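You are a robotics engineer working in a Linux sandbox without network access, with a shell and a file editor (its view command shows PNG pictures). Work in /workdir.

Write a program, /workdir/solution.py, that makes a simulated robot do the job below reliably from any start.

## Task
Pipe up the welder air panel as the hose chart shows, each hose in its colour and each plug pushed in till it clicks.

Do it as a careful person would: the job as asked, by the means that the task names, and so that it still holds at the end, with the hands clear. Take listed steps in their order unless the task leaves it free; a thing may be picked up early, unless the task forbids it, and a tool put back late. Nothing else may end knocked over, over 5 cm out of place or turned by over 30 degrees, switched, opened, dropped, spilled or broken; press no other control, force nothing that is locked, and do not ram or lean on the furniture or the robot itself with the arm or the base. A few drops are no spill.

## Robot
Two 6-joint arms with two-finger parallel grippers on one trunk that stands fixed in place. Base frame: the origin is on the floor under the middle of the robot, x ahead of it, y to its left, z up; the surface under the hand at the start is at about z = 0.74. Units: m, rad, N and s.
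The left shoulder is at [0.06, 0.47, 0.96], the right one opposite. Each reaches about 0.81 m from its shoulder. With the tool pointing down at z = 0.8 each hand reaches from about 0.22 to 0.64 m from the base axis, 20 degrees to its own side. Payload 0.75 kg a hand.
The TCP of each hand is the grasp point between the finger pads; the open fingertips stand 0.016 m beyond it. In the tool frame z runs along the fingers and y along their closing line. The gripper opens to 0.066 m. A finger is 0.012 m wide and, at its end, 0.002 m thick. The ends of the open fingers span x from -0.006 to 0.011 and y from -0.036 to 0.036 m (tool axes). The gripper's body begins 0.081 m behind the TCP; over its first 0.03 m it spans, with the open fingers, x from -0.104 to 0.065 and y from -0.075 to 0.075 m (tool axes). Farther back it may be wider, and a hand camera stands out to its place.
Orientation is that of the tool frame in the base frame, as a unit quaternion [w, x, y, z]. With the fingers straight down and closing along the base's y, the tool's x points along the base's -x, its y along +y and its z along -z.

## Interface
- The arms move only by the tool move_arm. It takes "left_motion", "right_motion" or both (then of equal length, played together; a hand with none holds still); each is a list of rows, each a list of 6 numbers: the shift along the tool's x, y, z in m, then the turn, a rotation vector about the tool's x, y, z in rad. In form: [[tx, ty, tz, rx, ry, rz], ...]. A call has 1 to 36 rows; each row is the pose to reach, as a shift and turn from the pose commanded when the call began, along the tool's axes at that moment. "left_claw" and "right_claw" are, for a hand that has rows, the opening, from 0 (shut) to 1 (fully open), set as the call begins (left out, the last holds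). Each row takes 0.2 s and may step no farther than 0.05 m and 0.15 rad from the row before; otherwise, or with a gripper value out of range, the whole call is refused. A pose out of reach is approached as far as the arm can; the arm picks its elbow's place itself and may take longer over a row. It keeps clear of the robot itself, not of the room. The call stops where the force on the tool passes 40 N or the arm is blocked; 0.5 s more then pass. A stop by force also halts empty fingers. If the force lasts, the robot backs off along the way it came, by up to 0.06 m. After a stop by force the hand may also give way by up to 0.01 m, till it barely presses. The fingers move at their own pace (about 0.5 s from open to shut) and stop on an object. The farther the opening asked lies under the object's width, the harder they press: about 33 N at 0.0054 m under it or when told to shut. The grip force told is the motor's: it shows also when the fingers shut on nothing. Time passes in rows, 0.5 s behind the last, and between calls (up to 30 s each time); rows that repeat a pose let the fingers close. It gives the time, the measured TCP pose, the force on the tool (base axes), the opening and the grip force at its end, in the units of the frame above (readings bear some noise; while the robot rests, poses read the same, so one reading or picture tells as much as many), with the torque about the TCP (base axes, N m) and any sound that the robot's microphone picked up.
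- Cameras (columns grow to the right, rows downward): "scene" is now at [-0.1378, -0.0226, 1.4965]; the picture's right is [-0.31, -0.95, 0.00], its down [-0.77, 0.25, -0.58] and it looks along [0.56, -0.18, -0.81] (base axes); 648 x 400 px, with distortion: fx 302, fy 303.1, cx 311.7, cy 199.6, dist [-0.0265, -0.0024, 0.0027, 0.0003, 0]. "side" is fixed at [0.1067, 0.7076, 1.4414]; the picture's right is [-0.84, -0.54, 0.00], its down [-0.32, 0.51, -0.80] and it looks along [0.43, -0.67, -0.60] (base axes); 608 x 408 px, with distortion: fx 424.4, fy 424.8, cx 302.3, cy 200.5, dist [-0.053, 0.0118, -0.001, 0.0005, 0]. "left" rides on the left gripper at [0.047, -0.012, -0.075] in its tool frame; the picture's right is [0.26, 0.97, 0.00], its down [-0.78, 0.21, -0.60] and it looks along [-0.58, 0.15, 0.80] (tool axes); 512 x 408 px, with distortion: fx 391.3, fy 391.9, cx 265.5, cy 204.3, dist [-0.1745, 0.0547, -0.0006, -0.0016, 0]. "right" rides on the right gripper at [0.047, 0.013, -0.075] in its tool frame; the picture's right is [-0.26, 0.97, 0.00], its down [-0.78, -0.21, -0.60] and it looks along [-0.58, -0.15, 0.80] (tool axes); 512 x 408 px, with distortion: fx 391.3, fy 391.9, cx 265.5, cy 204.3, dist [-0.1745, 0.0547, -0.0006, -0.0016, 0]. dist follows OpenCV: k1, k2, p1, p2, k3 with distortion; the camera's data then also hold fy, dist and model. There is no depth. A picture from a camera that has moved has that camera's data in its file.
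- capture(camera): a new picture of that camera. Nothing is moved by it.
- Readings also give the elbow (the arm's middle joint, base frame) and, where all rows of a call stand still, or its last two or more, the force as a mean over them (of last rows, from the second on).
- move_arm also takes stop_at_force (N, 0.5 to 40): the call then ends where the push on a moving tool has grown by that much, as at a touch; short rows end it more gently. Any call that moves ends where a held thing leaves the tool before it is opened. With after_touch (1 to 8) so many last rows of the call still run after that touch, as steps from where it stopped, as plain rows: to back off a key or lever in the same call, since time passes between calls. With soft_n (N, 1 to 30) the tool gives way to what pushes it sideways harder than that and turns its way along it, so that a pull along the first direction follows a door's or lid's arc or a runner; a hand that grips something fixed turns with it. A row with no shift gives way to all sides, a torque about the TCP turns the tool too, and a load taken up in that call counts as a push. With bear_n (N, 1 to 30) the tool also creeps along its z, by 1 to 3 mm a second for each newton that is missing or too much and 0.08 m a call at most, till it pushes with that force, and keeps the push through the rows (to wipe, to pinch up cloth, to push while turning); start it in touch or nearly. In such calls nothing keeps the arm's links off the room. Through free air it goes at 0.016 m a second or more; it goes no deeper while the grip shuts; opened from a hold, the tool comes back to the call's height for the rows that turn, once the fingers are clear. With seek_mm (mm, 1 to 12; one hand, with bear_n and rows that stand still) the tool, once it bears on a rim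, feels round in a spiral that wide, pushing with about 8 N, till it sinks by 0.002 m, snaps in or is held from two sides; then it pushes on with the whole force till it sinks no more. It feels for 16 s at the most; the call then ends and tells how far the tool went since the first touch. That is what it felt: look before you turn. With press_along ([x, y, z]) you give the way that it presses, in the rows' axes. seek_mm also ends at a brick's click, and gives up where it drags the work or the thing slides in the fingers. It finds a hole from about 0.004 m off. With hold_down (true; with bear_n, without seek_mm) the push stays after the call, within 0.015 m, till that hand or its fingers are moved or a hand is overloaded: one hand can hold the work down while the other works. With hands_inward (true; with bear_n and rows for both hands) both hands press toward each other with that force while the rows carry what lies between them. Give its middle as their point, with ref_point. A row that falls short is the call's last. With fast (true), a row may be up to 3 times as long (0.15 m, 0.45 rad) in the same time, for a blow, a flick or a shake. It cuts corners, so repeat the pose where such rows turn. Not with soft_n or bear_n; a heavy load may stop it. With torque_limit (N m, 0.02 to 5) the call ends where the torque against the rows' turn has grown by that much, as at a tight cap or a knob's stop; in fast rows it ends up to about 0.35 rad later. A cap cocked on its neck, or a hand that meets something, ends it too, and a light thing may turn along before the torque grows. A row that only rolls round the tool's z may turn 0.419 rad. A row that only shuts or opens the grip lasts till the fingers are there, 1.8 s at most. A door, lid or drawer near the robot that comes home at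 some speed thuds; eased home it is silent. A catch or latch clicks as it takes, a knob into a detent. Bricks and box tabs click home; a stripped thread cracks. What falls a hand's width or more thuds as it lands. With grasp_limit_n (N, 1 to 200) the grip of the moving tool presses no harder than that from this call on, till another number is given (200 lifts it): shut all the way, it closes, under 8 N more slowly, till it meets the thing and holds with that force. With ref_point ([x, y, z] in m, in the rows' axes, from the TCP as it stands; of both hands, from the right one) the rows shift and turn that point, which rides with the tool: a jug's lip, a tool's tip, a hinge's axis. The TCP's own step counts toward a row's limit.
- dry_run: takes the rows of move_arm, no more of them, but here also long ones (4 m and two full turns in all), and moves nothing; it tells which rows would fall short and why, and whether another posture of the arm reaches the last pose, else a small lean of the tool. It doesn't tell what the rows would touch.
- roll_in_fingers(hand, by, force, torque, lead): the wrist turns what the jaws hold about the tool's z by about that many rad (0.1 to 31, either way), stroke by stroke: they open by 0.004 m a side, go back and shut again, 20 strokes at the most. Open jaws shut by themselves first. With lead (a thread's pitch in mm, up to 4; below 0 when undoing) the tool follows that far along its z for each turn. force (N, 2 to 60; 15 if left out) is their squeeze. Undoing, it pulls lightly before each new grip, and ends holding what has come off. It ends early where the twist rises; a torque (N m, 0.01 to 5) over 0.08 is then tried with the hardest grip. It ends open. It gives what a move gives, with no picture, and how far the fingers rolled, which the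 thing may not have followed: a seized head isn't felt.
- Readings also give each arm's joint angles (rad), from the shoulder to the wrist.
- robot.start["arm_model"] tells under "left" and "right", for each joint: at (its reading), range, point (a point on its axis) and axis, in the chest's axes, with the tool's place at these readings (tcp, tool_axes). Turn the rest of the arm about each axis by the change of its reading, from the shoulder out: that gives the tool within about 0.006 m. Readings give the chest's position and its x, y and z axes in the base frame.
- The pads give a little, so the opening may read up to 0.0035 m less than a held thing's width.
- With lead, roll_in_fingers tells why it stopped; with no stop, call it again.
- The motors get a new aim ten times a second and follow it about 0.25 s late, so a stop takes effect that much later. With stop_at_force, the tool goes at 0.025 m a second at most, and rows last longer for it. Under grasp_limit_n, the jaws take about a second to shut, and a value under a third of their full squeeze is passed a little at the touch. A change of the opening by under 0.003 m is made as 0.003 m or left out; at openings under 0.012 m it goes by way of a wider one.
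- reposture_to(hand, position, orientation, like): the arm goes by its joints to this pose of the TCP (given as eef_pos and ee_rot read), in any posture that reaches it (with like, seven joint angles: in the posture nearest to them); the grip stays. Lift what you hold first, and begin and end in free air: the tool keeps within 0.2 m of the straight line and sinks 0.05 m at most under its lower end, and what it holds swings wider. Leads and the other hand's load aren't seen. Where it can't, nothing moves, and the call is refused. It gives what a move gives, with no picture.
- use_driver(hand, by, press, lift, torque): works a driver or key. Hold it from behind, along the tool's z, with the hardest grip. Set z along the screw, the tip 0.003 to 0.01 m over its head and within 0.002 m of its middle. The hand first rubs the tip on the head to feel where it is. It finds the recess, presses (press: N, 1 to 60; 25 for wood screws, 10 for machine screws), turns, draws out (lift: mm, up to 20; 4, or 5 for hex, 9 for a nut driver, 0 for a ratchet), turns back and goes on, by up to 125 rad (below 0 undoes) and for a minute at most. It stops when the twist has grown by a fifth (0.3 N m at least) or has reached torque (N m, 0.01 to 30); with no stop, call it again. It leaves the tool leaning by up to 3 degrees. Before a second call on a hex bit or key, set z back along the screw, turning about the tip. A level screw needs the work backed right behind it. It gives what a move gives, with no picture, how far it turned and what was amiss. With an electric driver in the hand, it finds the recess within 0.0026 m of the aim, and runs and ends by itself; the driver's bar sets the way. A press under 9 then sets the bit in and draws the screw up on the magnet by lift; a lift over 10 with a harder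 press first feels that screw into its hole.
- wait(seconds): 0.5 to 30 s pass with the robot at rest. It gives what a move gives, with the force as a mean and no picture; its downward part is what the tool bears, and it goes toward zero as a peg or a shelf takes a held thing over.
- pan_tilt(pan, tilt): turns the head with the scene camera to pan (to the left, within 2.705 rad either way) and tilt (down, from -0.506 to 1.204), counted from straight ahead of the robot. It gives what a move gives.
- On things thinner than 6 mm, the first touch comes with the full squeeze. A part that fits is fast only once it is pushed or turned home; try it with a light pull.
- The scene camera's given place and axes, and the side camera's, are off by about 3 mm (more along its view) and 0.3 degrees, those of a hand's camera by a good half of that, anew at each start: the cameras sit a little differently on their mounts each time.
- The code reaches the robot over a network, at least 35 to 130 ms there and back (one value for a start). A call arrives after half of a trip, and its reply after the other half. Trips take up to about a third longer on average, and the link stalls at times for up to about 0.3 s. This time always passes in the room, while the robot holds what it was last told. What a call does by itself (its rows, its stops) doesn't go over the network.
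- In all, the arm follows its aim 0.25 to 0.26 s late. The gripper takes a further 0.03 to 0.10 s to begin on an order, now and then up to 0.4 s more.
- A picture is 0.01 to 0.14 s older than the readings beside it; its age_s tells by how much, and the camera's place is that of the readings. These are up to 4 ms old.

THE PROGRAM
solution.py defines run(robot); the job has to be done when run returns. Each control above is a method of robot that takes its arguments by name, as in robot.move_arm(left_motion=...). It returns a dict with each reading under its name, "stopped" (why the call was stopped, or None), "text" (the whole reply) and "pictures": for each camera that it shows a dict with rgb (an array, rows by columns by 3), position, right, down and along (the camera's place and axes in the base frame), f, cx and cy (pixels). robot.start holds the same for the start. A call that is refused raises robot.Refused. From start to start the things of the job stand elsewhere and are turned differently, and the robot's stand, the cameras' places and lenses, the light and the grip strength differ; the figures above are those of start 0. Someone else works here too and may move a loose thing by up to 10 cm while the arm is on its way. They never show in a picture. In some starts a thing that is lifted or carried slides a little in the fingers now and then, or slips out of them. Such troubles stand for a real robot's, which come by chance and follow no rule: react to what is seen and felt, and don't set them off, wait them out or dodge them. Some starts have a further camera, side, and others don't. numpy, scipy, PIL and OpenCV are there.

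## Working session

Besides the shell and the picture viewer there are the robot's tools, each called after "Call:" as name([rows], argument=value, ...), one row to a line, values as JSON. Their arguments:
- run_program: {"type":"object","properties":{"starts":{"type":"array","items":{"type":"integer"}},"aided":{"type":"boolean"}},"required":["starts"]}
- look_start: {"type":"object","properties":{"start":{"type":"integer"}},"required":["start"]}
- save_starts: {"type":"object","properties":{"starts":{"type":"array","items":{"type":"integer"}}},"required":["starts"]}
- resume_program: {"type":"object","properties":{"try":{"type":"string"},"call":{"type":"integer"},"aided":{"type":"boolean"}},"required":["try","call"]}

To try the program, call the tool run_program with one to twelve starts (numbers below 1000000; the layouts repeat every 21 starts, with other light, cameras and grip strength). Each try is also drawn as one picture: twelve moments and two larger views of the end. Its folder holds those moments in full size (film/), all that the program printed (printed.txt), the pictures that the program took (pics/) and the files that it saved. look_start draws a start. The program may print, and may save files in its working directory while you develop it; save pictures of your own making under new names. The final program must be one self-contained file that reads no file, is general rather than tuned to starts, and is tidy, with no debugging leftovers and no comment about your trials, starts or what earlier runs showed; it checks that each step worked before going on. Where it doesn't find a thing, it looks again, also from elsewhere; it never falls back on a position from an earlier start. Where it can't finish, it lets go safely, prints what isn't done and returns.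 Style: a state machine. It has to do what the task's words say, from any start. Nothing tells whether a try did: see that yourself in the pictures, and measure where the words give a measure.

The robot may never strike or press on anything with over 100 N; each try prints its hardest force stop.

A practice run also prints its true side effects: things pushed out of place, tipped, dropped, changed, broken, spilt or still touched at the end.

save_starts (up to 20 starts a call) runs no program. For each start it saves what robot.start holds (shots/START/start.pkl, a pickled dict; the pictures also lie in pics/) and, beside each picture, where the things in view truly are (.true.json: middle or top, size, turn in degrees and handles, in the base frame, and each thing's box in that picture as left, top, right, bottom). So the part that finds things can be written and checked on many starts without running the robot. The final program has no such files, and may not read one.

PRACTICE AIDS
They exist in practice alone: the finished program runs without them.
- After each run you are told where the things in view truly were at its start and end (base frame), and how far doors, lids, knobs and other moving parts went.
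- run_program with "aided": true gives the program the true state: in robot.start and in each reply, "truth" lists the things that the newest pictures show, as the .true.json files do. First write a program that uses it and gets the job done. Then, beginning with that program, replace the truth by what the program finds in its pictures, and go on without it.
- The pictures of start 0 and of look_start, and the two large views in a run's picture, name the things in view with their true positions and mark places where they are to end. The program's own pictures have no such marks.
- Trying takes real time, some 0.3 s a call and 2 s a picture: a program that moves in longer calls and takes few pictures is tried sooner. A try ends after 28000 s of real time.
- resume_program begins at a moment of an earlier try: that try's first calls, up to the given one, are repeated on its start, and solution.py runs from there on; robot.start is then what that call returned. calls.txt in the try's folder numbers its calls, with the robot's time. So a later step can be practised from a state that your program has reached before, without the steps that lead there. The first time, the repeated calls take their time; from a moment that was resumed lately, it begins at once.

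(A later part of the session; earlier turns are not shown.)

```bash
cd /workdir && cat src/e_job.py
```

```text
# ---------------------------------------------------------------- the job

class State(enum.Enum):
    READ = enum.auto()
    SURVEY = enum.auto()
    CHOOSE = enum.auto()
    FIND = enum.auto()
    PEER = enum.auto()
    PLAN = enum.auto()
    APPROACH = enum.auto()
    GRASP = enum.auto()
    CARRY = enum.auto()
    ALIGN = enum.auto()
    INSERT = enum.auto()
    PUSH = enum.auto()
    RELEASE = enum.auto()
    RECALL = enum.auto()
    UNPLUG = enum.auto()
    RELAY = enum.auto()
    SET_DOWN = enum.auto()
    RECOVER = enum.auto()
    INSPECT = enum.auto()
    FINISH = enum.auto()
    DONE = enum.auto()


class Job:
    """The state machine: each state is a method that gives the next state."""

    MOST_TROUBLES = 150
    # Where the tip is aimed, as (left, up) from the hole's middle, after so many misses.
    AIMS = MM * np.array([[0, 0], [0, 0], [0, 1.2], [0, -1.2]])
    # The forces of the pushes on a plug's latch, with the first hold and with later ones, and of the pulls on it.
    PUSHES, PULLS = ((24, 32, 41), (27, 37, 48)), (14, 22, 30, 38, 46, 54)
    # Where a plug is sought, as (ahead, left) of where it was thought to be.
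    SEARCH = ((0, 0), (-0.03, 0.05), (-0.03, -0.05), (-0.13, 0), (-0.11, 0.14), (-0.11, -0.14),
              (0.02, 0.16), (0.02, -0.16), (-0.06, 0.28), (-0.06, -0.28))

    def __init__(self, robot):
        self.robot = robot
        self.arms = [Arm(robot, hand) for hand in HANDS]
        self.calibration = self.arm = self.end = self.step = self.way = self.lead = None
        self.ends, self.views, self.roll, self.misses = [], [], 0.0, 0
        self.chance = np.random.default_rng(0)

    def run(self):
        state, troubles = State.READ, 0
        while state is not State.DONE:
            try:
                state = getattr(self, state.name.lower())()
            except (Trouble, self.robot.Refused) as trouble:
                print(f"{state.name.lower()}, {self.end or 'panel'}: {trouble}")
                troubles += 1
                if state is State.FINISH:
                    state = State.DONE
                elif state is State.READ or troubles > self.MOST_TROUBLES:
                    state = State.FINISH
                else:
                    state = State.CHOOSE if state is State.RECOVER else State.RECOVER

    # ---- what is known

    @property
    def panel(self):
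        return self.calibration.panel

    @property
    def carried(self):
        return self.arm.held.moved(self.arm.tool)

    def seated_plugs(self):
        return [self.panel.seated(end.colour, end.port) for end in self.ends if end.seated]

    def obstacles(self):
        """The panel and the plugs that the hand has to keep clear of while it works on the present end."""
        rows = [panel_balls(self.panel)] + [plug_balls(plug, True) for plug in self.seated_plugs()]
        return np.vstack(rows + [plug_balls(end.plug, False) for end in self.ends
                                 if not (end.seated or end.lost or end is self.end)])

    def others(self):
        """One end of each hose but the present one."""
        return [end for end in self.ends if end.port < end.partner.port and self.end not in (end, end.partner)]

    def strands(self):
        """The hoses around the present plug, as obstacles: those from the ports, and loose ones of other colours."""
        plug, middle = self.end.plug, self.end.plug.at(-0.04)
        colours = {end.colour for end in self.others() if not (end.seated and end.partner.seated)
                   and gaps(middle[None], [course(end.plug, end.partner.plug)])[0] < 0.15}
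        rows = [hovering_balls(trace_hose(self.views, seated, 0.17)) for seated in self.seated_plugs()
                if abs((seated.seam - middle) @ self.panel.left) < 0.19]
        return np.vstack(rows + [balls(find_strands(self.views, self.panel, plug.seam, colours - {plug.colour}), 0.0, 0.2)])

    def look(self):
        self.views = self.views[-5:] + [self.arm.look(self.seated_plugs())]
        return self.views[-1]

    def note(self, view, colours=COLOURS):
        """Matches the plugs in a picture to the ends that are not yet seated."""
        panel = self.panel
        for colour in colours:
            ends = []
            for end in (end for end in self.ends if end.colour == colour and not end.seated):
                plug = find_in_port(view, colour, panel, end.port) if end.tried else None
                if plug is not None:
                    end.see(plug)
                    end.seated = end.pushes > 1 and panel.depth(plug, end.port) > SEATED_DEPTH - 1.8 * MM
                elif not end.tried or end.port in view.rings or end.looks > 2:
                    if end.port in view.rings:
                        end.tried = end.recalled = False
                    ends.append(end)
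            plugs = find_plugs(view, colour, panel, [end.plug for end in ends if end.fresh]) if ends else []
            if plugs:
                gains = np.array([[plug.score - 0.45 - np.sum((plug.seam - end.expected.seam) ** 2) / (0.6 if end.lost else 0.06)
                                   for end in ends] for plug in plugs]).clip(0)
                for row, column in zip(*linear_sum_assignment(gains, maximize=True)):
                    if gains[row, column] > 0:
                        ends[column].see(plugs[row])

    def tip_error(self):
        """Where the held plug's tip is from its port, as (inward, left, up)."""
        panel = self.panel
        return panel.local(self.carried.at(TIP)) - panel.local(panel.ports[self.end.port])

    def glide(self, depth):
        """Where the tip should be from its port at this depth.

        It comes in on a slope, from above and from the robot's middle, so that no joint has to turn back.
        """
        slope = 0.22 * max(-depth - 3 * MM, 0)
        return np.append(depth, self.AIMS[self.misses] + [-self.arm.side * slope, slope])

    def glide_pose(self, depth):
        tool = port_pose(self.panel, self.end.port, self.arm.held, 0, self.roll)
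        return shifted(tool, self.panel.frame[:3, :3] @ self.glide(depth))

    def drawn_back(self):
        """The tool's pose with the held plug just off the bench and clear of the plugs in the ports."""
        tip = self.carried.at(TIP)
        back = max(self.panel.local(tip)[0] + 0.045, 0)
        return shifted(self.arm.tool, max(REST_Z + 5 * MM - tip[2], 0) * UP - back * self.panel.inward)

    def check_hold(self):
        """Looks at the held plug and its port, and makes sure that the plug can be set in as it is held."""
        if abs(self.arm.gap - GRIP_GAP) > 2 * MM:
            raise Trouble("the plug has slipped from the fingers")
        self.look()
        held = self.arm.held
        along, _, rise = (held.at(GRIP_STATION) - GRIP) @ held.axes()
        pitch = np.arctan2(held.axis[2], -held.axis[0]) - self.way.tilt
        if held.score < 0.42 or rise < -4.5 * MM or abs(along) > 15 * MM or abs(pitch) > 0.35:
            raise Trouble("the plug sits badly in the fingers")

    # ---- moves

    def reach(self, goal, branch=1, opening=None):
        """Takes the empty hand to a pose high over the hoses."""
        if self.arm.astray:
            self.arm.jump(self.arm.joints)
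        if self.arm.branch != branch:
            self.arm.jump(self.arm.solve(goal, branch))
        self.arm.travel([goal], opening=opening)

    def use(self, arm):
        """Makes this the working arm, with the other one out of its way."""
        if self.arm not in (None, arm):
            self.reach(park_pose(self.arm))
        self.arm = arm

    def overlook(self, point, distance, arms, yaw=0.0):
        """Brings the camera of one of these arms over a point; tells whether one gets there."""
        options = [(*view_pose(arm, point, distance, yaw), arm) for arm in arms]
        cost, goal, arm = min(options, key=lambda option: option[0] + 3 * (option[2] is not self.arm))
        if cost < np.inf:
            self.use(arm)
            self.reach(goal, opening=FULL_OPENING)
        return cost < np.inf

    def glance(self, point):
        """Looks at a point of the bench for the present end, each time from another side."""
        end, point = self.end, np.append(np.clip(point[0], 0.33, self.panel.middle[0] - 0.03), point[1:])
        yaw = (0, 0.5, -0.5)[end.looks % 3] + self.chance.uniform(-0.2, 0.2) * bool(end.snags)
        end.looks += 1
        if self.overlook(point, 0.27, self.arms, yaw):
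            self.note(self.look())

    def creep(self, depth):
        """Takes the held plug's tip a short step along its glide, making up for most of its error."""
        error = self.tip_error()
        shift = self.panel.frame[:3, :3] @ (self.glide(depth) - error + 0.25 * (error - self.glide(error[0])))
        if self.arm.slide(shifted(self.arm.tool, shift), self.arm.lead)["stopped"]:
            raise Trouble("the plug was stopped on its way to the port")

    def press(self, origin, depth, force, pulse=False):
        """Aims the held plug this far along the port's axis from origin, and with this force beyond that."""
        arm, inward = self.arm, self.panel.inward
        arm.slide(shifted(origin, depth * inward), self.lead + arm.give(force * inward, arm.held.at(TIP)), pulse)
        if not arm.clicked and self.tip_error()[0] > SEATED_DEPTH + 7 * MM:
            raise Trouble("the plug gives way in the fingers")

    def mouth_pose(self):
        """The tool's pose, as it is turned now, with the held plug's tip in the port's mouth."""
        return shifted(self.arm.tool, self.panel.frame[:3, :3] @ (self.glide(0) - self.tip_error()))

    def let_go(self):
        """Opens the fingers, and draws the hand out along them and up. A plug that has clicked is seated."""
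        arm, end = self.arm, self.end
        arm.grip(max(GRIP_OPENING - 3 * MM, arm.gap + 4 * MM))
        if arm.clicked and arm.held is not None:
            end.seated, end.plug = True, self.panel.seated(end.colour, end.port)
        arm.held = None
        if arm.astray:
            arm.jump(arm.joints)
        clear = backed(arm.tool, np.clip((CARRY_Z - arm.tool[2, 3]) / -arm.tool[2, 2], 0.01, 0.08))
        arm.travel([clear, raised(arm, clear, max(0.88, clear[2, 3]), arm.branch)], step=0.022)

    # ---- states

    def read(self):
        """Finds the panel and reads the chart with the head's camera."""
        for arm in self.arms:
            arm.jump(arm.solve(park_pose(arm), 1))
        for pan, tilt in ((0.0, 0.78), (-0.1, 0.68), (0.1, 0.6), (0.0, 0.86)):
            self.robot.pan_tilt(pan=pan, tilt=tilt)
            view = View(self.robot.capture(camera="scene")["pictures"]["scene"])
            panel = find_panel(view)
            chart = None if panel is None else read_chart(view, Panel(*panel))
            if chart:
                break
        else:
            raise Trouble("the panel or its chart was not found")
        self.calibration = Calibration(panel)
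        for arm in self.arms:
            arm.calibration = self.calibration
        for colour, ports in chart:
            first, second = (End(colour, port, self.panel) for port in ports)
            first.partner, second.partner = second, first
            self.ends += [first, second]
        return State.SURVEY

    def survey(self):
        """Looks over the hoses and the ports with both hands."""
        for arm, sideways in itertools.product(self.arms[::-1], (0.36, 0.2, 0.05)):
            if self.overlook(place(self.panel.frame, (-0.12, arm.side * sideways, -PORT_HEIGHT)), 0.3, [arm]):
                self.note(self.look())
        self.views = []
        return State.CHOOSE

    def choose(self):
        """Picks the next end: that of a hose that is begun, else the first of the best plan."""
        ends = [end for end in self.ends if end.waiting]
        begun = [end for end in ends if end.tried or not end.partner.waiting]
        self.end = self.step = None
        if max(arm.clock for arm in self.arms) > TIME_ALLOWED:
            return State.FINISH
        if not ends:
            return State.INSPECT
        if begun:
            self.end = end = min(begun, key=lambda end: not end.tried)
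            if end.recalled:
                self.step = Planner(self.ends, self.panel, self.arms).restart(end)
        else:
            self.step = Planner(self.ends, self.panel, self.arms).next_step()
            self.end = end = self.step.end
            if self.step.port == end.partner.port:
                end.port, end.partner.port = end.partner.port, end.port
        return State.PLAN if self.end.fresh and self.end.looks else State.FIND

    def find(self):
        """Looks for the plug where it is thought to be, then farther and farther around, until it is seen well."""
        end, spot = self.end, self.end.expected.at(-0.04)
        end.fresh = False
        for count, shift in enumerate(self.SEARCH):
            end.lost = end.lost or count > 2
            self.glance(spot + np.append(shift, 0))
            if end.seated or end.fresh and end.plug.score > 0.68 - 0.08 * count:
                return State.CHOOSE
        if end.partner.seated:
            return State.RECALL
        raise Trouble("the plug was not found")

    def peer(self):
        """Takes a further look at a plug that is hard to get at, to see how the hoses around it run."""
        end, before = self.end, self.end.plug
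        self.glance(before.at(-0.06))
        if end.plug.score < before.score:
            end.plug = before
        return State.CHOOSE if end.seated else State.PLAN

    def plan(self):
        """Picks the way to take the plug, or its hose if that is to be laid elsewhere."""
        end, step, obstacles = self.end, self.step, np.vstack([self.obstacles(), self.strands()])
        if step is None or step.port is not None or end.recalled:
            arms = [step.arm] if end.recalled else self.arms
            grasps = plan_grasps(arms, end.plug, self.panel, end.port, obstacles, end.restless)
        else:
            grasps = plan_leashes(step.arm, end.plug, trace_hose(self.views, end.plug, 0.11), obstacles)
        costs = [grasp.cost + (grasp.arm is not self.arm) + 7 * end.repeats(grasp) for grasp in grasps]
        self.way = way = grasps[np.argmin(costs + min(end.snags, 4) * self.chance.random(len(grasps)))]
        if way.cost > 9 and end.looks < 2:
            return State.PEER
        if end.partner.seated and not end.tried and way.cost > 13 + 4 * (end.restarts - end.snags):
            return State.RECALL
        if way.cost == np.inf or step is not None and way.cost > 15 + 3 * end.setbacks:
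            raise Trouble("there is no room for the fingers")
        return State.APPROACH

    def approach(self):
        """Brings the hand close and measures the plug from there."""
        end, way = self.end, self.way
        self.use(way.arm)
        arm, near = way.arm, backed(way.pose(), 0.04)
        high = raised(arm, backed(near, 0.03), near[2, 3] + 0.075, way.branch)
        if arm.astray or arm.branch != way.branch or np.linalg.norm((arm.tool - near)[:2, 3]) > 0.15:
            self.reach(raised(arm, high, high[2, 3] + 0.03, way.branch), way.branch)
        arm.travel([high, backed(near, 0.02), near], opening=way.opening + 12 * MM * (not way.leash))
        before, view = end.plug, self.look()
        self.note(view, [end.colour])
        if end.seated:
            return State.RELEASE
        shift = np.linalg.norm(end.plug.seam - before.seam)
        if shift > (25 if end.restless else 8) * MM or end.plug.axis @ before.axis < 0.97:
            end.restless, end.fresh = end.partner.seated, shift < 25 * MM
            end.set_back()
            arm.travel([high])
            return State.CHOOSE
        self.way = way._replace(target=centred(view, way.target) if way.leash else end.plug)
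        return State.GRASP

    def grasp(self):
        """Goes down along the fingers and closes them on the plug's sleeve, or on its hose."""
        arm, way, goal = self.arm, self.way, self.way.pose()
        self.views, arm.clicked = [], False
        for end in self.ends:
            end.fresh, end.looks = False, 0
        self.end.attempts.append(way.target.at(GRIP_STATION))
        coming, touching = way.way_in()
        arm.travel(coming, step=0.016, opening=way.opening)
        arm.feel(touching)
        if (goal - arm.tool)[:3, 3] @ goal[:3, 2] > 7 * MM:
            raise Trouble("the fingers were held up")
        arm.grip(0)
        if not (MM < arm.gap < 7.5 * MM if way.leash else abs(arm.gap - GRIP_GAP) < 0.8 * MM):
            raise Trouble(f"the fingers closed to {arm.gap / MM:.1f} mm")
        held = way.target.moved(np.linalg.inv(goal if way.on_bench else arm.tool))
        axis = unit(held.axis * [1, 0, 1])
        arm.held = Plug(held.colour, held.at(GRIP_STATION) * [1, 0, 1] + (way.leash - GRIP_STATION) * axis, axis)
        self.roll, self.misses = way.roll, 0
        if way.leash:
            return State.RELAY
        if self.end.recalled:
            return State.UNPLUG
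        depth = self.panel.depth(way.target, self.end.port)
        if depth > 6 * MM and self.end.setbacks % 4 < 3:
            arm.move([shifted(arm.tool, 1.5 * MM * self.panel.inward)])
            return State.INSERT
        return State.ALIGN if depth > 0 else State.CARRY

    def carry(self):
        """Draws the plug clear, lifts it over the hoses and brings it in front of its port."""
        arm, end, panel = self.arm, self.end, self.panel
        cost, self.roll = plan_insertion(arm, arm.branch, arm.held, panel, end.port, self.obstacles())
        if cost > 12 + 3 * end.setbacks:
            return State.SET_DOWN
        clear, ready = self.drawn_back(), self.glide_pose(-0.028)
        over = shifted(ready, (CARRY_Z - panel.middle[2]) * UP - 0.012 * panel.inward)
        if self.step is not None:
            end.partner.plug = self.step.landing
        arm.travel([clear, shifted(clear, (CARRY_Z - place(clear, arm.held.seam)[2]) * UP), over, ready], step=0.024)
        self.check_hold()
        return State.ALIGN

    def align(self):
        """Runs the plug's tip up to the hole, steered by a picture that shows both."""
        self.arm.travel([self.glide_pose(-0.032), self.glide_pose(-0.018)], step=0.012)
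        for depth in (-13, -9):
            self.creep(depth * MM)
        self.check_hold()
        for depth in (-6, -3.5, -1):
            self.creep(depth * MM)
        return State.INSERT

    def insert(self):
        """Feels the tip into the hole, in short steps and with little force."""
        self.end.tried, self.lead = True, self.arm.lead
        origin, depth, force = self.mouth_pose(), self.tip_error()[0], 0
        while depth < 6.5 * MM and force <= (6 if depth < 3 * MM else 12):
            self.press(origin, depth + 3 * MM, force)
            before, depth = depth, self.tip_error()[0]
            force += 3 * (depth - before < 2 * MM)
        if self.arm.clicked:
            return State.RELEASE
        if depth >= 6.5 * MM:
            return State.PUSH
        if self.misses + 1 == len(self.AIMS):
            raise Trouble("the plug did not find its hole")
        self.misses += 1
        self.arm.move([self.arm.tool])
        return State.ALIGN

    def push(self):
        """Pushes the plug home, harder each time, until it clicks; one that gives no click is taken anew."""
        arm, end, origin = self.arm, self.end, self.mouth_pose()
        for force in self.PUSHES[end.pushes > 0]:
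            self.press(origin, SEATED_DEPTH - 2 * MM, force, pulse=True)
            if arm.clicked:
                return State.RELEASE
        end.plug, end.pushes = self.panel.seated(end.colour, end.port), end.pushes + 1
        end.set_back()
        return State.RELEASE

    def release(self):
        """Stops pushing and lets go."""
        self.arm.move([self.arm.tool])
        self.let_go()
        return State.CHOOSE

    def recall(self):
        """Gives up a second plug that cannot be got at: the first is to come out, so that the hose is laid anew."""
        end, first = self.end, self.end.partner
        end.set_back()
        end.snags, end.restarts, end.restless = 0, end.restarts + 1, False
        if end.waiting and first.setbacks < PATIENCE // 2:
            first.seated, first.fresh, first.tried, first.recalled, first.pushes = False, False, True, True, 0
        return State.CHOOSE

    def unplug(self):
        """Pulls the plug straight out of its port, harder each time."""
        arm, end = self.arm, self.end
        arm.move([shifted(arm.tool, -1.5 * MM * self.panel.inward)])
        origin, self.lead, end.recalled = arm.tool, arm.lead, False
        for force in self.PULLS:
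            self.press(origin, -4 * MM, -force)
            if self.tip_error()[0] < SEATED_DEPTH - 8 * MM:
                break
        else:
            raise Trouble("the plug does not come out")
        arm.travel([self.drawn_back()], step=0.012)
        end.tried = False
        return State.RELAY

    def relay(self):
        """Lifts the hose clear of the bench and lays it down in its new lane."""
        arm, end, step = self.arm, self.end, self.step
        path = relay_path(arm, self.panel, step.goal, step.landing, self.way.leash)
        end.relays = end.partner.relays = end.relays + 1
        end.snags = end.partner.snags = 0
        arm.travel(path[:3], step=0.025)
        end.plug, end.partner.plug = step.goal, step.landing
        arm.move(path[3:], step=0.02)
        self.let_go()
        self.step = None
        return State.FIND

    def set_down(self):
        """Lays the held plug on the bench: on a free place if its hose is begun, else in the lane that it came from."""
        arm, end, panel = self.arm, self.end, self.panel
        end.set_back()
        if end.partner.seated or panel.depth(self.way.target, end.port) > 0:
            end.plug = plan_rest(arm, end, panel, self.arms, self.others(), self.obstacles(), self.chance)
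        else:
            forward = max(-0.1 - panel.local(self.way.target.seam)[0], 0)
            end.plug = self.way.target.moved(pose(position=forward * panel.inward))
        clear, goal = self.drawn_back(), holding(arm.held, end.plug, 3 * MM)
        overhead = [shifted(tool, max(CARRY_Z - tool[2, 3], 0) * UP) for tool in (clear, goal)]
        arm.move([clear, *overhead, goal], step=0.02)
        end.tried = False
        self.let_go()
        return State.CHOOSE

    def recover(self):
        """After a setback: lays down what is still held, unless it sticks in its port, and clears the hand."""
        arm, end = self.arm, self.end
        if arm.held is not None and not arm.clicked:
            end.plug = self.carried
            if arm.gap > 2 * MM and not 4.5 * MM < self.panel.depth(end.plug, end.port) < SEATED_DEPTH + 8 * MM:
                with contextlib.suppress(Trouble, self.robot.Refused):
                    return self.set_down()
        if end is not None:
            end.set_back()
            end.fresh = False
        if arm.held is not None or arm.tool[2, 3] < 0.86:
            self.let_go()
        return State.CHOOSE

    def inspect(self):
        """Looks along the ports; where one is empty or its plug is not home, that end is taken up again."""
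        for ports in np.split(np.arange(len(self.panel.ports)), 4)[::self.arm.side]:
            doubts = [end for end in self.ends if end.seated and end.port in ports]
            for yaw in (0, 0.3, -0.3):
                if doubts and self.overlook(np.mean([end.plug.seam for end in doubts], axis=0), 0.22, self.arms, yaw):
                    view = self.look()
                    view.open = view.bare
                    plugs = [find_in_port(view, end.colour, self.panel, end.port) for end in doubts]
                    doubts = [end for end, plug in zip(doubts, plugs)
                              if plug is None or self.panel.depth(plug, end.port) < SEATED_DEPTH - 2.6 * MM]
            for end in doubts:
                end.seated, end.fresh, end.tried = False, False, True
                end.set_back()
        self.views = []
        return State.CHOOSE if any(end.waiting for end in self.ends) else State.FINISH

    def finish(self):
        """Tells what is left undone, and parks the hand."""
        for end in self.ends:
            if not end.seated:
                print(f"Not done: the {end} is not plugged in.")
        if not self.ends:
            print("Not done: no hose is plugged in.")
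        if self.arm is not None:
            if self.arm.tool[2, 3] < 0.86 or self.arm.held is not None:
                self.let_go()
            self.reach(park_pose(self.arm), opening=FULL_OPENING)
        return State.DONE


def run(robot):
    Job(robot).run()
```

```bash
cd /workdir && cat src/d_plan.py
```

```text
# ---------------------------------------------------------------- planning a grasp

# The point of a plug's axis by which it is held, and where that lies in tool axes.
GRIP_STATION, GRIP = -7 * MM, np.array([2 * MM, 0, 12.4 * MM])
# The fingers' opening around a plug that rolls about, one that lies still, one in a tight spot, and a hose there.
WIDE_OPENING, GRIP_OPENING, TIGHT_OPENING, HOSE_OPENING = 44 * MM, 27 * MM, 21 * MM, 17 * MM
# What the opening reads when the fingers press on a sleeve.
GRIP_GAP = 14.5 * MM
# The height of a plug's axis as it is carried over the others.
CARRY_Z = TABLE_Z + 85 * MM
RIGID = 2.0


def hold(axis, tilt, roll=0.0):
    """The tool's axes over a thing that points along axis, the fingers leaning forward by tilt."""
    return upright(axis) @ turn([roll, 0, 0]) @ turn([0, -tilt, 0]) @ np.diag([-1.0, 1, -1])


def backed(tool, distance):
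    return shifted(tool, -distance * tool[:3, 2])


def grip_pose(plug, tilt, roll=0.0, skew=0.0):
    axes = turn(UP * skew) @ hold(plug.axis, tilt, roll)
    return pose(axes, plug.at(GRIP_STATION) - axes @ GRIP)


def port_pose(panel, port, held, depth, roll):
    """The tool's pose that has the held plug on the port's axis, its tip this deep inside."""
    axes = panel.frame[:3, :3] @ turn([roll, 0, 0]) @ held.axes().T
    return pose(axes, panel.ports[port] + depth * panel.inward - axes @ held.at(TIP))


def park_pose(arm):
    return pose(hold(AHEAD, 0), (0.30, 0.47 * arm.side, 0.97))


def raised(arm, tool, height, branch):
    """The tool's pose at this height, its wrist drawn toward the shoulder as far as the arm's reach demands."""
    high = shifted(tool, (height - tool[2, 3]) * UP)
    away = unit((high[:3, 3] - arm.chain.shoulder) * [1, 1, 0])
    options = [pose(turn(lean * np.cross(away, UP)) @ high[:3, :3], high[:3, 3] - 0.25 * lean * away)
               for lean in np.arange(0, 0.55, 0.06)]
    costs = [strain(arm, [option], branch) + 2 * index for index, option in enumerate(options)]
    return options[np.argmin(costs)] if min(costs) < np.inf else tool


def view_pose(arm, point, distance, yaw=0.0):
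    """An easy pose from which the hand's camera sees a point from this distance, after what it costs."""
    sight = place(arm.mount, distance * unit(np.array([0, -0.16, 1])))
    options = []
    for tilt, roll in itertools.product((-0.2, 0, 0.2), np.linspace(-0.45, 0.45, 7)):
        axes = hold(heading(yaw), tilt, roll)
        tool = pose(axes, point - axes @ sight)
        options.append((strain(arm, [tool], 1) + (tilt / 0.2) ** 2 + (roll / 0.3) ** 2, tool))
    return min(options, key=lambda option: option[0])


def strain(arm, tools, branch):
    """How awkward the worst of these poses is for the arm."""
    worst = 0.0
    for tool in tools:
        joints = arm.solve(tool, branch)
        if joints is None:
            return np.inf
        excess = [(0.5 - abs(joints[4])) / 0.12, (1.15 - joints[2]) / 0.22, (abs(joints[3]) - 1.7) / 0.4,
                  (abs(joints[5]) - 2.4) / 0.3, (joints[1] - 1.05) / 0.08, (joints[2] - 2.6) / 0.15,
                  (tool[2, 3] < 0.87) * (0.25 - backed(tool, 0.1)[0, 3]) / 0.01, (0.24 - tool[0, 3]) / 0.01]
        worst = max(worst, np.sum(np.maximum(excess, 0) ** 2))
    return worst


def balls(points, radius, weight):
    """Obstacles as rows of (x, y, z, radius, how bad a touch is)."""
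    return np.column_stack([points, np.tile([radius, weight], (len(points), 1))])


def panel_balls(panel):
    profile = [(0, -0.03), (0, -0.015), (0, 0), (0, 0.015), (0, 0.03), (0, 0.048), (0.008, 0.065), (0.008, 0.083),
               (0.008, 0.1), (0.03, 0.1), (0.06, 0.1), (0.13, 0.15), (0.13, 0.2), (0.13, 0.25)]
    points = [(x, y, z) for x, z in profile for y in np.arange(-0.385, 0.386, 0.007)]
    return balls(place(panel.frame, points), 0.0, RIGID)


def plug_balls(plug, seated):
    body = balls([plug.at(along * MM) for along in (-15, -8, 0, 8)], PLUG_RADIUS, RIGID if seated else 0.8)
    lengths = np.arange(-24, -85, -6) * MM
    strand = plug.seam + lengths[:, None] * plug.axis
    strand[:, 2] = np.maximum(strand[:, 2] - 5 * (lengths - BOOT_END) ** 2, TABLE_Z + 3 * MM)
    nipple = balls([plug.at(along * MM) for along in (18, 25)], 3.5 * MM, 0.8)
    return np.vstack([body, nipple, balls(strand, 3.5 * MM, 0.25)])


def hovering_balls(strand):
    """The traced hose of a seated plug, which gives way the more, the farther it is from the boot."""
    rows = balls(strand[:, :3], HOSE_RADIUS, 0)
    rows[:, 4] = np.interp(np.arange(1, len(rows) + 1) * HOSE_STEP, (0.025, 0.05, 0.08), (1.9, 1, 0.3))
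    return rows


def crowding(tool, opening, obstacles):
    """How badly the gripper meets the obstacles, or catches them, when it closes on a plug from this opening."""
    x, y, z = ((obstacles[:, :3] - tool[:3, 3]) @ tool[:3, :3]).T
    y, rise = np.abs(y) - opening / 2, np.clip((17 * MM - z) / (67 * MM), 0, 1.5)
    edgewise = np.max([-3 * MM - 19 * MM * rise - x, x - 7 * MM - 13 * MM * rise, z - 17 * MM], axis=0)
    fingers = np.maximum(edgewise, y - 1.5 * MM - 28.5 * MM * rise)
    body = np.max([-0.104 - x, x - 0.065, y + opening / 2 - 0.075, z + 0.081], axis=0)
    clearance = np.minimum(fingers, body) - obstacles[:, 3]
    if np.any((clearance < 0.5 * MM) & (obstacles[:, 4] >= RIGID)):
        return np.inf
    caught = np.maximum(edgewise, y) < 2 * MM + np.minimum(obstacles[:, 3], HOSE_RADIUS)
    touches = obstacles[:, 4] * (np.clip(4 * MM - clearance, 0, 9 * MM) / (2.5 * MM)) ** 2
    return np.max(touches, initial=0) + min(caught @ np.where(obstacles[:, 3] > 0, 12, 4), 28)


def plan_insertion(arm, branch, held, panel, port, obstacles):
    """The best roll about the port's axis with which to push the held plug in, after its cost."""
    options = []
    for roll in np.linspace(-0.48, 0.48, 9):
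        ready, home = (port_pose(panel, port, held, depth, roll) for depth in (-0.03, SEATED_DEPTH))
        cost = strain(arm, [ready, home, backed(home, 0.04)], branch) + (roll / 0.25) ** 2
        options.append((cost + crowding(home, TIGHT_OPENING, obstacles) if cost < np.inf else cost, roll))
    return min(options)


class Grasp(typing.NamedTuple):
    """A way to take a plug; skew turns the fingers from its heading, and they turn it along as they close.

    With a leash, the fingers take the hose that far behind the sleeve, as if a plug lay there.
    """

    cost: float
    arm: Arm
    branch: int
    tilt: float
    roll: float
    skew: float
    opening: float
    target: Plug
    leash: float = 0.0

    @property
    def on_bench(self):
        return bool(self.target.at(GRIP_STATION)[2] < REST_Z + (14 if self.leash else 6) * MM)

    def pose(self):
        """The tool's pose; on the bench, the fingertips go down to just over it."""
        tool = grip_pose(self.target, self.tilt, self.roll, self.skew)
        if not self.on_bench:
            return shifted(tool, -11 * MM * UP) if self.leash else tool
        tips = [place(tool, (FINGER + [0, self.opening / 2, 0]) * [1, side, 1])[:, 2].min() for side in (-1, 1)]
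        return shifted(tool, (TABLE_Z + 1.2 * MM - min(tips)) * UP)

    def way_in(self):
        """The poses by which the fingers come close, and those through which they then feel for the bench.

        In a tight spot they come down behind the sleeve and slide forward, so that they cannot land on a plug.
        """
        tool, touching = self.pose(), (4, 1.5, -0.5) + (-2.5, -4) * self.on_bench
        if self.on_bench and not self.leash and self.opening < GRIP_OPENING:
            coming = [shifted(tool, MM * (up * UP - back * self.target.axis)) for back, up in ((44, 21), (22, 10), (6, 6))]
        else:
            coming, touching = [backed(tool, 0.025), backed(tool, 0.015)], (8,) + touching
        return coming, [backed(tool, back * MM) for back in touching]

    def costed(self, obstacles):
        """The same, with the cost of the arm's posture and of what is in the way."""
        tool = self.pose()
        cost = self.cost + crowding(tool, self.opening, obstacles)
        if cost < np.inf:
            cost += strain(self.arm, [tool, backed(tool, 0.04), shifted(tool, 0.07 * UP)], self.branch)
        return self._replace(cost=cost)


def plan_grasps(arms, plug, panel, port, obstacles, restless):
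    """The ways to take the plug, each costed together with pushing it into its port."""
    lying = plug.seam[2] < TABLE_Z + 3 * PLUG_RADIUS
    rolls = np.linspace(-1, 1, 5) * (0.12 if lying else 0.48)
    skews = (0,) if panel.depth(plug, port) > 0 else (0, -0.2, 0.2, -0.4, 0.4, -0.6, 0.6)
    openings = {WIDE_OPENING: 0, GRIP_OPENING: 3, TIGHT_OPENING: 5} if restless else {GRIP_OPENING: 0, TIGHT_OPENING: 1.5}
    nearby = obstacles[np.linalg.norm(obstacles[:, :2] - plug.seam[:2], axis=1) < 0.2]
    grasps = []
    for arm, branch, tilt in itertools.product(arms, (1, -1), np.arange(0.25, 0.86, 0.1)):
        held = plug.moved(np.linalg.inv(grip_pose(plug, tilt)))
        cost = min(plan_insertion(arm, branch, held, panel, port, obstacles)[0], 14)
        cost += ((tilt - 0.58) / 0.17) ** 2 + (branch < 0)
        for roll, skew, opening in itertools.product(rolls, skews, openings):
            extra = (roll / rolls[-1]) ** 2 + (skew / 0.17) ** 2 + openings[opening]
            grasps.append(Grasp(cost + extra, arm, branch, tilt, roll, skew, opening + 0.025 * abs(skew), plug).costed(nearby))
    return grasps


def plan_leashes(arm, plug, strand, obstacles):
    """The ways to take the traced hose behind a plug, where it shows well."""
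    nearby = obstacles[np.linalg.norm(obstacles[:, :2] - plug.seam[:2], axis=1) < 0.32]
    grasps = []
    for index in range(3, len(strand)):
        along, axis = index * HOSE_STEP, heading(strand[index - 1, 3])
        target = Plug(plug.colour, strand[index - 1, :3] + (PLUG_RADIUS - HOSE_RADIUS) * UP - GRIP_STATION * axis, axis)
        doubt = np.interp(strand[index - 2:index + 1, 4].mean(), (0.2, 0.45), (20, 0))
        doubt += np.interp(strand[:index, 4].mean(), (0.2, 0.45), (10, 0)) + ((along - RELAY_LEASH) / 0.04) ** 2
        for tilt, skew, opening in itertools.product((0, 0.25, 0.5), (0, -0.4, 0.4), (GRIP_OPENING, HOSE_OPENING)):
            cost = doubt + (tilt / 0.3) ** 2 + (skew / 0.3) ** 2 + 1.5 * (opening < GRIP_OPENING)
            leash = along + GRIP_STATION - BOOT_END
            grasps.append(Grasp(cost, arm, 1, tilt, 0.0, skew, opening + 0.012 * abs(skew), target, leash).costed(nearby))
    return grasps


def centred(view, target):
    """A leash's target, moved sideways onto the hose as a close picture shows it."""
    axes, shifts = upright(target.axis), np.arange(-6, 7) * MM
    points = target.at(GRIP_STATION) - (PLUG_RADIUS - HOSE_RADIUS) * UP + shifts[:, None] * axes[:, 1]
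    yaws = np.full(len(shifts), np.arctan2(axes[1, 0], axes[0, 0]))
    shown = np.mean([ridge([view], target.colour, points + along * MM * axes[:, 0], yaws) for along in (-4, 0, 4)], axis=0)
    shown = ndimage.gaussian_filter1d(shown, 1.2, mode="nearest") - (shifts / 0.015) ** 2
    return target.moved(pose(position=shifts[shown.argmax()] * axes[:, 1]))


def holding(held, plug, lift, roll=0.0):
    """The tool's pose that has the held plug this far over the place of another."""
    axes = upright(plug.axis) @ turn([roll, 0, 0]) @ held.axes().T
    return pose(axes, plug.seam + lift * UP - axes @ held.seam)


def relay_path(arm, panel, goal, landing, leash):
    """The poses that lift a hose clear of the bench, and lay it down with its plugs at goal and landing.

    The other plug hangs below and comes down first; the hand then draws back and aside.
    """
    plug, (back, lane, _) = arm.held.moved(arm.tool), panel.local(goal.seam)
    side = np.sign((landing.seam - goal.seam) @ panel.left)
    spots = [Plug(plug.colour, plug.seam - (panel.local(plug.seam)[0] + 0.1) * panel.inward, plug.axis)]
    spots += [lying(panel, plug.colour, back + ahead, lane + side * aside)
              for ahead, aside in ((0.07, 0.08), (0.08, 0.08), (0.06, 0.05), (0.03, 0.005), (0, 0))]
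    lifts = np.append(np.array([0.27, 0.27, 0.175, 0.125, 0.065]) * (1 if leash else 1.3), 5 * MM)
    paths = {roll: [holding(arm.held, spot, lift, roll) for spot, lift in zip(spots, lifts)]
             for roll in np.linspace(-0.4, 0.4, 5)}
    tools = paths[min(paths, key=lambda roll: strain(arm, paths[roll][3:], arm.branch) + (roll / 0.1) ** 2)]
    return [shifted(arm.tool, 0.04 * UP)] + [raised(arm, tool, tool[2, 3], arm.branch) for tool in tools[:3]] + tools[3:]


# ---------------------------------------------------------------- planning the order

# The lanes in which a hose may be laid out of the way, how far from the panel its plugs then lie,
# and how far behind the boot it is best held for that.
LANES, LANE_DISTANCE, RELAY_LEASH = np.arange(-0.5, 0.51, 0.04), 0.14, 0.08


class End:
    """One end of a hose: the port that it is meant for, and what is known of its plug.

    It is fresh while nothing was moved since it was seen, and tried while it may stick in its port.
    It is restless once it was seen to roll about, and recalled while it is to be pulled out of its port again.
    Snags are the setbacks since its hose was last laid anew, and attempts the points at which it was grasped.
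    """

    def __init__(self, colour, port, panel):
        self.colour, self.port, self.partner = colour, port, None
        self.plug = lying(panel, colour, -0.12, Panel.SIDEWAYS[port])
        self.seated = self.fresh = self.tried = self.restless = self.recalled = False
        self.setbacks = self.snags = self.relays = self.restarts = self.pushes = self.looks = 0
        self.lost, self.attempts = True, []

    def __str__(self):
        return f"{self.colour} plug for port {self.port + 1}"

    def see(self, plug):
        self.plug, self.lost, self.fresh = plug, False, True

    def set_back(self):
        self.setbacks, self.snags = self.setbacks + 1, self.snags + 1

    def repeats(self, grasp):
        """How often it was grasped at about this point before."""
        point = grasp.target.at(GRIP_STATION)
        return sum(max(1 - np.linalg.norm(point - attempt) / 0.04, 0) for attempt in self.attempts)

    @property
    def expected(self):
        """Where to look for its plug: a lost one lies near the hose's other plug."""
        return self.partner.plug if self.lost and not self.partner.lost else self.plug

    @property
    def waiting(self):
        return not self.seated and self.setbacks <= PATIENCE


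class Step(typing.NamedTuple):
    """How to begin a loose hose: this end's plug goes into a port or, without one, to a goal on the bench.

    The hose's other plug is expected to come to lie at landing.
    """

    end: End
    port: typing.Optional[int]
    goal: Plug
    landing: Plug
    arm: typing.Optional[Arm] = None


def lying(panel, colour, ahead, sideways, yaw=0.0):
    """A plug on the bench, placed in the panel's frame."""
    return Plug(colour, np.append(place(panel.frame, (ahead, sideways, 0))[:2], REST_Z), turn(UP * yaw) @ panel.inward)


def trailing(panel, colour, port, spread, least=0.0):
    """How a hose's loose plug lies when it is this far to the left of the port that holds the other one."""
    distance = np.interp(abs(spread), (0.075, 0.135, 0.18), (0.028, 0.075, 0.15))
    yaw = np.sign(spread) * np.interp(abs(spread), (0.045, 0.1, 0.135, 0.18), (0, 0.52, 0.78, 1.2))
    return lying(panel, colour, -max(distance, least), Panel.SIDEWAYS[port] + spread, yaw)


def course(first, second):
    """Points of the bench over which the hose with these two plugs runs."""
    share = np.linspace(0, 1, 48)[:, None]
    weights = np.hstack([(1 - share) ** 3, 3 * (1 - share) ** 2 * share, 3 * (1 - share) * share ** 2, share ** 3])
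    curves = [weights @ [first.seam, first.at(-leg), second.at(-leg), second.seam] for leg in np.arange(0.05, 0.3, 0.02)]
    curve = min(curves, key=lambda points: abs(np.linalg.norm(np.diff(points, axis=0), axis=1).sum() - HOSE_LENGTH))
    return np.vstack([first.at(TIP), first.at(BARREL_END), curve, second.at(BARREL_END), second.at(TIP)])


def gaps(points, courses):
    """How near each course comes to these points, as seen from above."""
    return cdist(points[:, :2], np.vstack(courses)[:, :2]).min(0).reshape(len(courses), -1).min(1)


def closeness(points, courses, reach):
    """For each course, from 0 to 1, how near it comes to these points."""
    return np.clip(1 - gaps(points, courses) / reach, 0, 1) ** 2


def body(plug):
    return np.linspace(plug.at(SLEEVE_END), plug.at(TIP), 6)


def postures(arms, plug, rolls=(0.08,)):
    """The strain of holding the plug, for each of the arms' usual ways to do so, with the best of these rolls."""
    return np.array([min(strain(arm, [grip_pose(plug, tilt, -arm.side * roll)], branch) + (roll / 0.3) ** 2 for roll in rolls)
                     + (branch < 0) for arm in arms for tilt in (0.4, 0.6, 0.8) for branch in (1, -1)])


def port_postures(arms, panel, port):
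    return postures(arms, panel.seated(None, port), (-0.3, 0, 0.24, 0.48))


def leash_strain(arm, plug, lifts):
    """The strain of holding the hose behind a plug at these heights."""
    tools = [grip_pose(plug.moved(pose(position=(BOOT_END - length) * plug.axis)), tilt)
             for length in (0.045, RELAY_LEASH) for tilt in (0, 0.35)]
    return min(strain(arm, [shifted(tool, lift * UP) for lift in lifts], 1) for tool in tools)


def stretch(first, second):
    """How awkward it is to bring a plug from one place to another, from the postures at both."""
    return min(np.maximum(first, second).min(), 25)


class Planner:
    """Plans the order of the loose hoses, and which of them are first laid into another lane.

    A piped hose hovers over the bench, so no plug may come to be taken from under or close beside one.
    Each hose has a lie: its present one, or a lane. A choice names the lie of every loose hose.
    """

    def __init__(self, ends, panel, arms):
        self.panel, self.arms = panel, arms
        hoses = [(end, end.partner) for end in ends if end.port < end.partner.port]
        self.hoses = [hose for hose in hoses if all(end.waiting for end in hose)]
        self.lies = [[end.plug for end in hose] for hose in self.hoses]
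        self.lies += [[lying(panel, None, -LANE_DISTANCE, lane + side * 0.012) for side in (1, -1)] for lane in LANES]
        begun = [hose for hose in hoses if hose not in self.hoses]
        piped = [[panel.seated(end.colour, end.port) for end in hose] for hose in self.hoses]
        piped += [[end.plug for end in hose] for hose in begun]
        self.taken = np.array([[-1, -1]] * len(self.lies) + [[end.port for end in hose] for hose in self.hoses + begun])
        self.courses = [course(*plugs) for plugs in self.lies + piped]
        self.hovers = np.arange(len(self.courses)) >= len(self.lies)
        self.fixed = np.arange(len(self.lies) + len(self.hoses), len(self.courses))
        self.overlaps = np.array([closeness(points, self.courses, 0.04) for points in self.courses])
        self.in_port = [port_postures(arms, panel, port) for port in range(len(panel.ports))]
        self.in_lie = [[postures(arms, plug) for plug in lie] for lie in self.lies]
        self.on_leash = [[{arm: leash_strain(arm, plug, (0, 0.04 if plug.colour else 0.15)) for arm in arms} for plug in lie]
                         for lie in self.lies]
        for name in ("trailing", "at_foot", "routes", "relay", "order"):
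            setattr(self, name, functools.cache(getattr(self, name)))

    def trailing(self, port, spread):
        plug = trailing(self.panel, None, port, spread)
        return plug, postures(self.arms, plug), closeness(body(plug), self.courses, 0.085)

    def at_foot(self, port, side):
        """For each course, the share of the panel's foot to this side of a port at which it bars the fingers."""
        plugs = [lying(self.panel, None, -0.045, Panel.SIDEWAYS[port] + side * spread) for spread in (0.03, 0.06, 0.09, 0.12)]
        return np.mean([np.interp(gaps(body(plug), self.courses), (0.028, 0.048), (1, 0)) for plug in plugs], axis=0)

    def side(self, lie, first):
        """To which side of this one of its plugs the other one lies: 1 for left, -1 for right."""
        plug, other = self.lies[lie][first], self.lies[lie][1 - first]
        return 1 if (other.seam - plug.seam) @ upright(plug.axis)[:, 1] > 0 else -1

    def routes(self, index, lie):
        """The ways to begin a hose from a lie: steps, their own costs, and what each other course adds to them.

        The other plug slides forward in its lane, or rolls on to the panel's foot. If its port is on the
        far side of the first, the legs will cross, so the ports in between should be piped by then.
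        """
        steps, costs, tables, panel = [], [], [], self.panel
        ports = sorted(end.port for end in self.hoses[index])
        inside = np.any((self.taken > ports[0]) & (self.taken < ports[1]), axis=1)
        for (first, end), (port, other_port) in itertools.product(enumerate(self.hoses[index]), (ports, ports[::-1])):
            plug, other, side = self.lies[lie][first], self.lies[lie][1 - first], self.side(lie, first)
            apart, crossed = side * (other.seam - panel.ports[port]) @ panel.left, side * (other_port - port) > 0
            landing, on_landing, beside = self.trailing(port, side * np.interp(apart, (0, 0.2), (0.04, 0.13)).round(2))
            steps.append(Step(end, port, panel.seated(end.colour, port), Plug(end.colour, landing.seam, landing.axis)))
            cramped = np.clip(2 - np.linalg.norm(plug.seam - other.seam) / 0.017, 0, 1)
            remote = np.interp(panel.local(np.array([plug.seam, other.seam]))[:, 0].min(), (-0.27, -0.21), (18, 0))
            costs.append(stretch(self.in_lie[lie][first], self.in_port[port])
                         + stretch(on_landing, self.in_port[other_port])
                         + np.interp(apart, (-0.05, 0.025, 0.06, 0.12, 0.25, 0.5), (16, 7, 3, 0, 0, 10))
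                         + crossed * (1.5 + 8 * inside.sum()) + cramped + remote
                         + (lie == index) * (3 * end.snags + 2 * end.lost))
            sweep = np.linspace(other.seam, landing.seam, 12)
            tables.append(closeness(body(plug), self.courses, 0.055) * np.where(self.hovers, 18, 5)
                          + beside * np.where(self.hovers, 14, 3)
                          + self.at_foot(port, side) * np.where(self.hovers, 9, 0.5)
                          + closeness(sweep, self.courses, 0.03) * np.where(self.hovers, 4, 2)
                          + self.overlaps[lie] * np.where(self.hovers, 2, 1) - 8 * crossed * inside)
        return steps, np.array(costs), np.array(tables)

    def relay(self, index, lie):
        """The best way to lay a hose into a lane, after its cost."""
        options = []
        for (first, end), arm in itertools.product(enumerate(self.hoses[index]), self.arms):
            second = int(self.side(index, first) > 0)
            goal, landing = (Plug(end.colour, self.lies[lie][k].seam, self.panel.inward) for k in (second, 1 - second))
            cost = 3 + 4 * end.relays + 0.5 * end.snags + np.linalg.norm(goal.seam - end.plug.seam) / 0.3
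            cost += self.on_leash[index][first][arm] + self.on_leash[lie][second][arm]
            options.append((cost, Step(end, None, goal, landing, arm)))
        return min(options, key=lambda option: option[0])

    def order(self, choice):
        """The cost of a choice with the best order of piping, and the step that this order begins with."""
        count = len(choice)
        each, subsets = np.arange(count), np.arange(2 ** count)
        done, costs = subsets >> each[:, None] & 1, []
        for index, lie in enumerate(choice):
            _, own, table = self.routes(index, lie)
            others = (each != index)[:, None]
            cost = table[:, choice] @ (others * (1 - done)) + table[:, len(self.lies) + each] @ (others * done)
            costs.append(np.where(done[index], np.inf, cost + (own + table[:, self.fixed].sum(1))[:, None]))
        costs, rest = np.array(costs), np.zeros(len(subsets))
        for _ in each:
            totals = costs + 0.99 * rest[subsets | 1 << each[:, None]][:, None]
            rest = np.append(totals.min((0, 1))[:-1], 0)
        index, first = np.unravel_index(totals[..., 0].argmin(), totals.shape[:2])

        moved = each != choice
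        final, present = (self.overlaps[np.ix_(choice, lies)] * (1 - np.eye(count)) for lies in (choice, each))
        clashes = final[moved].sum() + np.minimum(present, present.T)[moved].sum()
        relays = sum(self.relay(index, choice[index])[0] for index in each[moved])
        return rest[0] + relays + 5 * clashes, self.routes(index, choice[index])[0][first]

    def restart(self, end):
        """The step that takes a hose by this end's plug and lays it into the best lane."""
        index, present = [end in hose for hose in self.hoses].index(True), tuple(range(len(self.hoses)))
        lane = min(range(len(present), len(self.lies)),
                   key=lambda lie: self.order(present[:index] + (lie,) + present[index + 1:])[0])
        return self.relay(index, lane)[1]._replace(end=end)

    def next_step(self):
        """Searches the choices, with one relay more each round, and gives the first step of the best."""
        count = len(self.hoses)
        best = tuple(range(count))
        beam = [best]
        for _ in range(min(count, 5)):
            wider = {choice[:index] + (lie,) + choice[index + 1:] for choice in beam for index in range(count)
                     for lie in range(count, len(self.lies)) if self.relay(index, lie)[0] < 30}
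            beam = sorted(sorted(wider), key=lambda choice: self.order(choice)[0])[:10]
            best = min([best] + beam, key=lambda choice: self.order(choice)[0])
        moved = [index for index in range(count) if best[index] != index]
        if not moved:
            return self.order(best)[1]
        index = min(moved, key=lambda index: np.delete(self.overlaps[best[index], :count], index).sum())
        return self.relay(index, best[index])[1]


def plan_rest(arm, end, panel, arms, others, obstacles, chance):
    """A free place on the bench for the held plug of a hose whose other plug is in its port.

    The farther it is swung aside, the less it tends to roll back to the panel's foot.
    """
    home = port_postures(arms, panel, end.port)
    courses = [course(other.plug, other.partner.plug) for other in others]
    weights = [16 if other.seated or other.partner.seated else 5 for other in others]
    options = []
    for spread, least in itertools.product(np.arange(-0.18, 0.19, 0.01), (0.07, 0.1, 0.13)):
        plug = trailing(panel, end.colour, end.partner.port, spread, least)
        tool = holding(arm.held, plug, 2 * MM)
        cost = strain(arm, [tool, shifted(tool, 0.07 * UP)], arm.branch) + min(crowding(tool, 0.035, obstacles), 60)
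        cost += stretch(postures(arms, plug), home) + closeness(body(plug), courses, 0.07) @ weights
        cost += np.interp(abs(spread), (0, 0.05, 0.11, 0.16), (14, 6, 3, 0)) + abs((tool - arm.tool)[1, 3]) / 0.06
        options.append((cost + min(end.setbacks, 3) * chance.random(), plug))
    return min(options, key=lambda option: option[0])[1]
```

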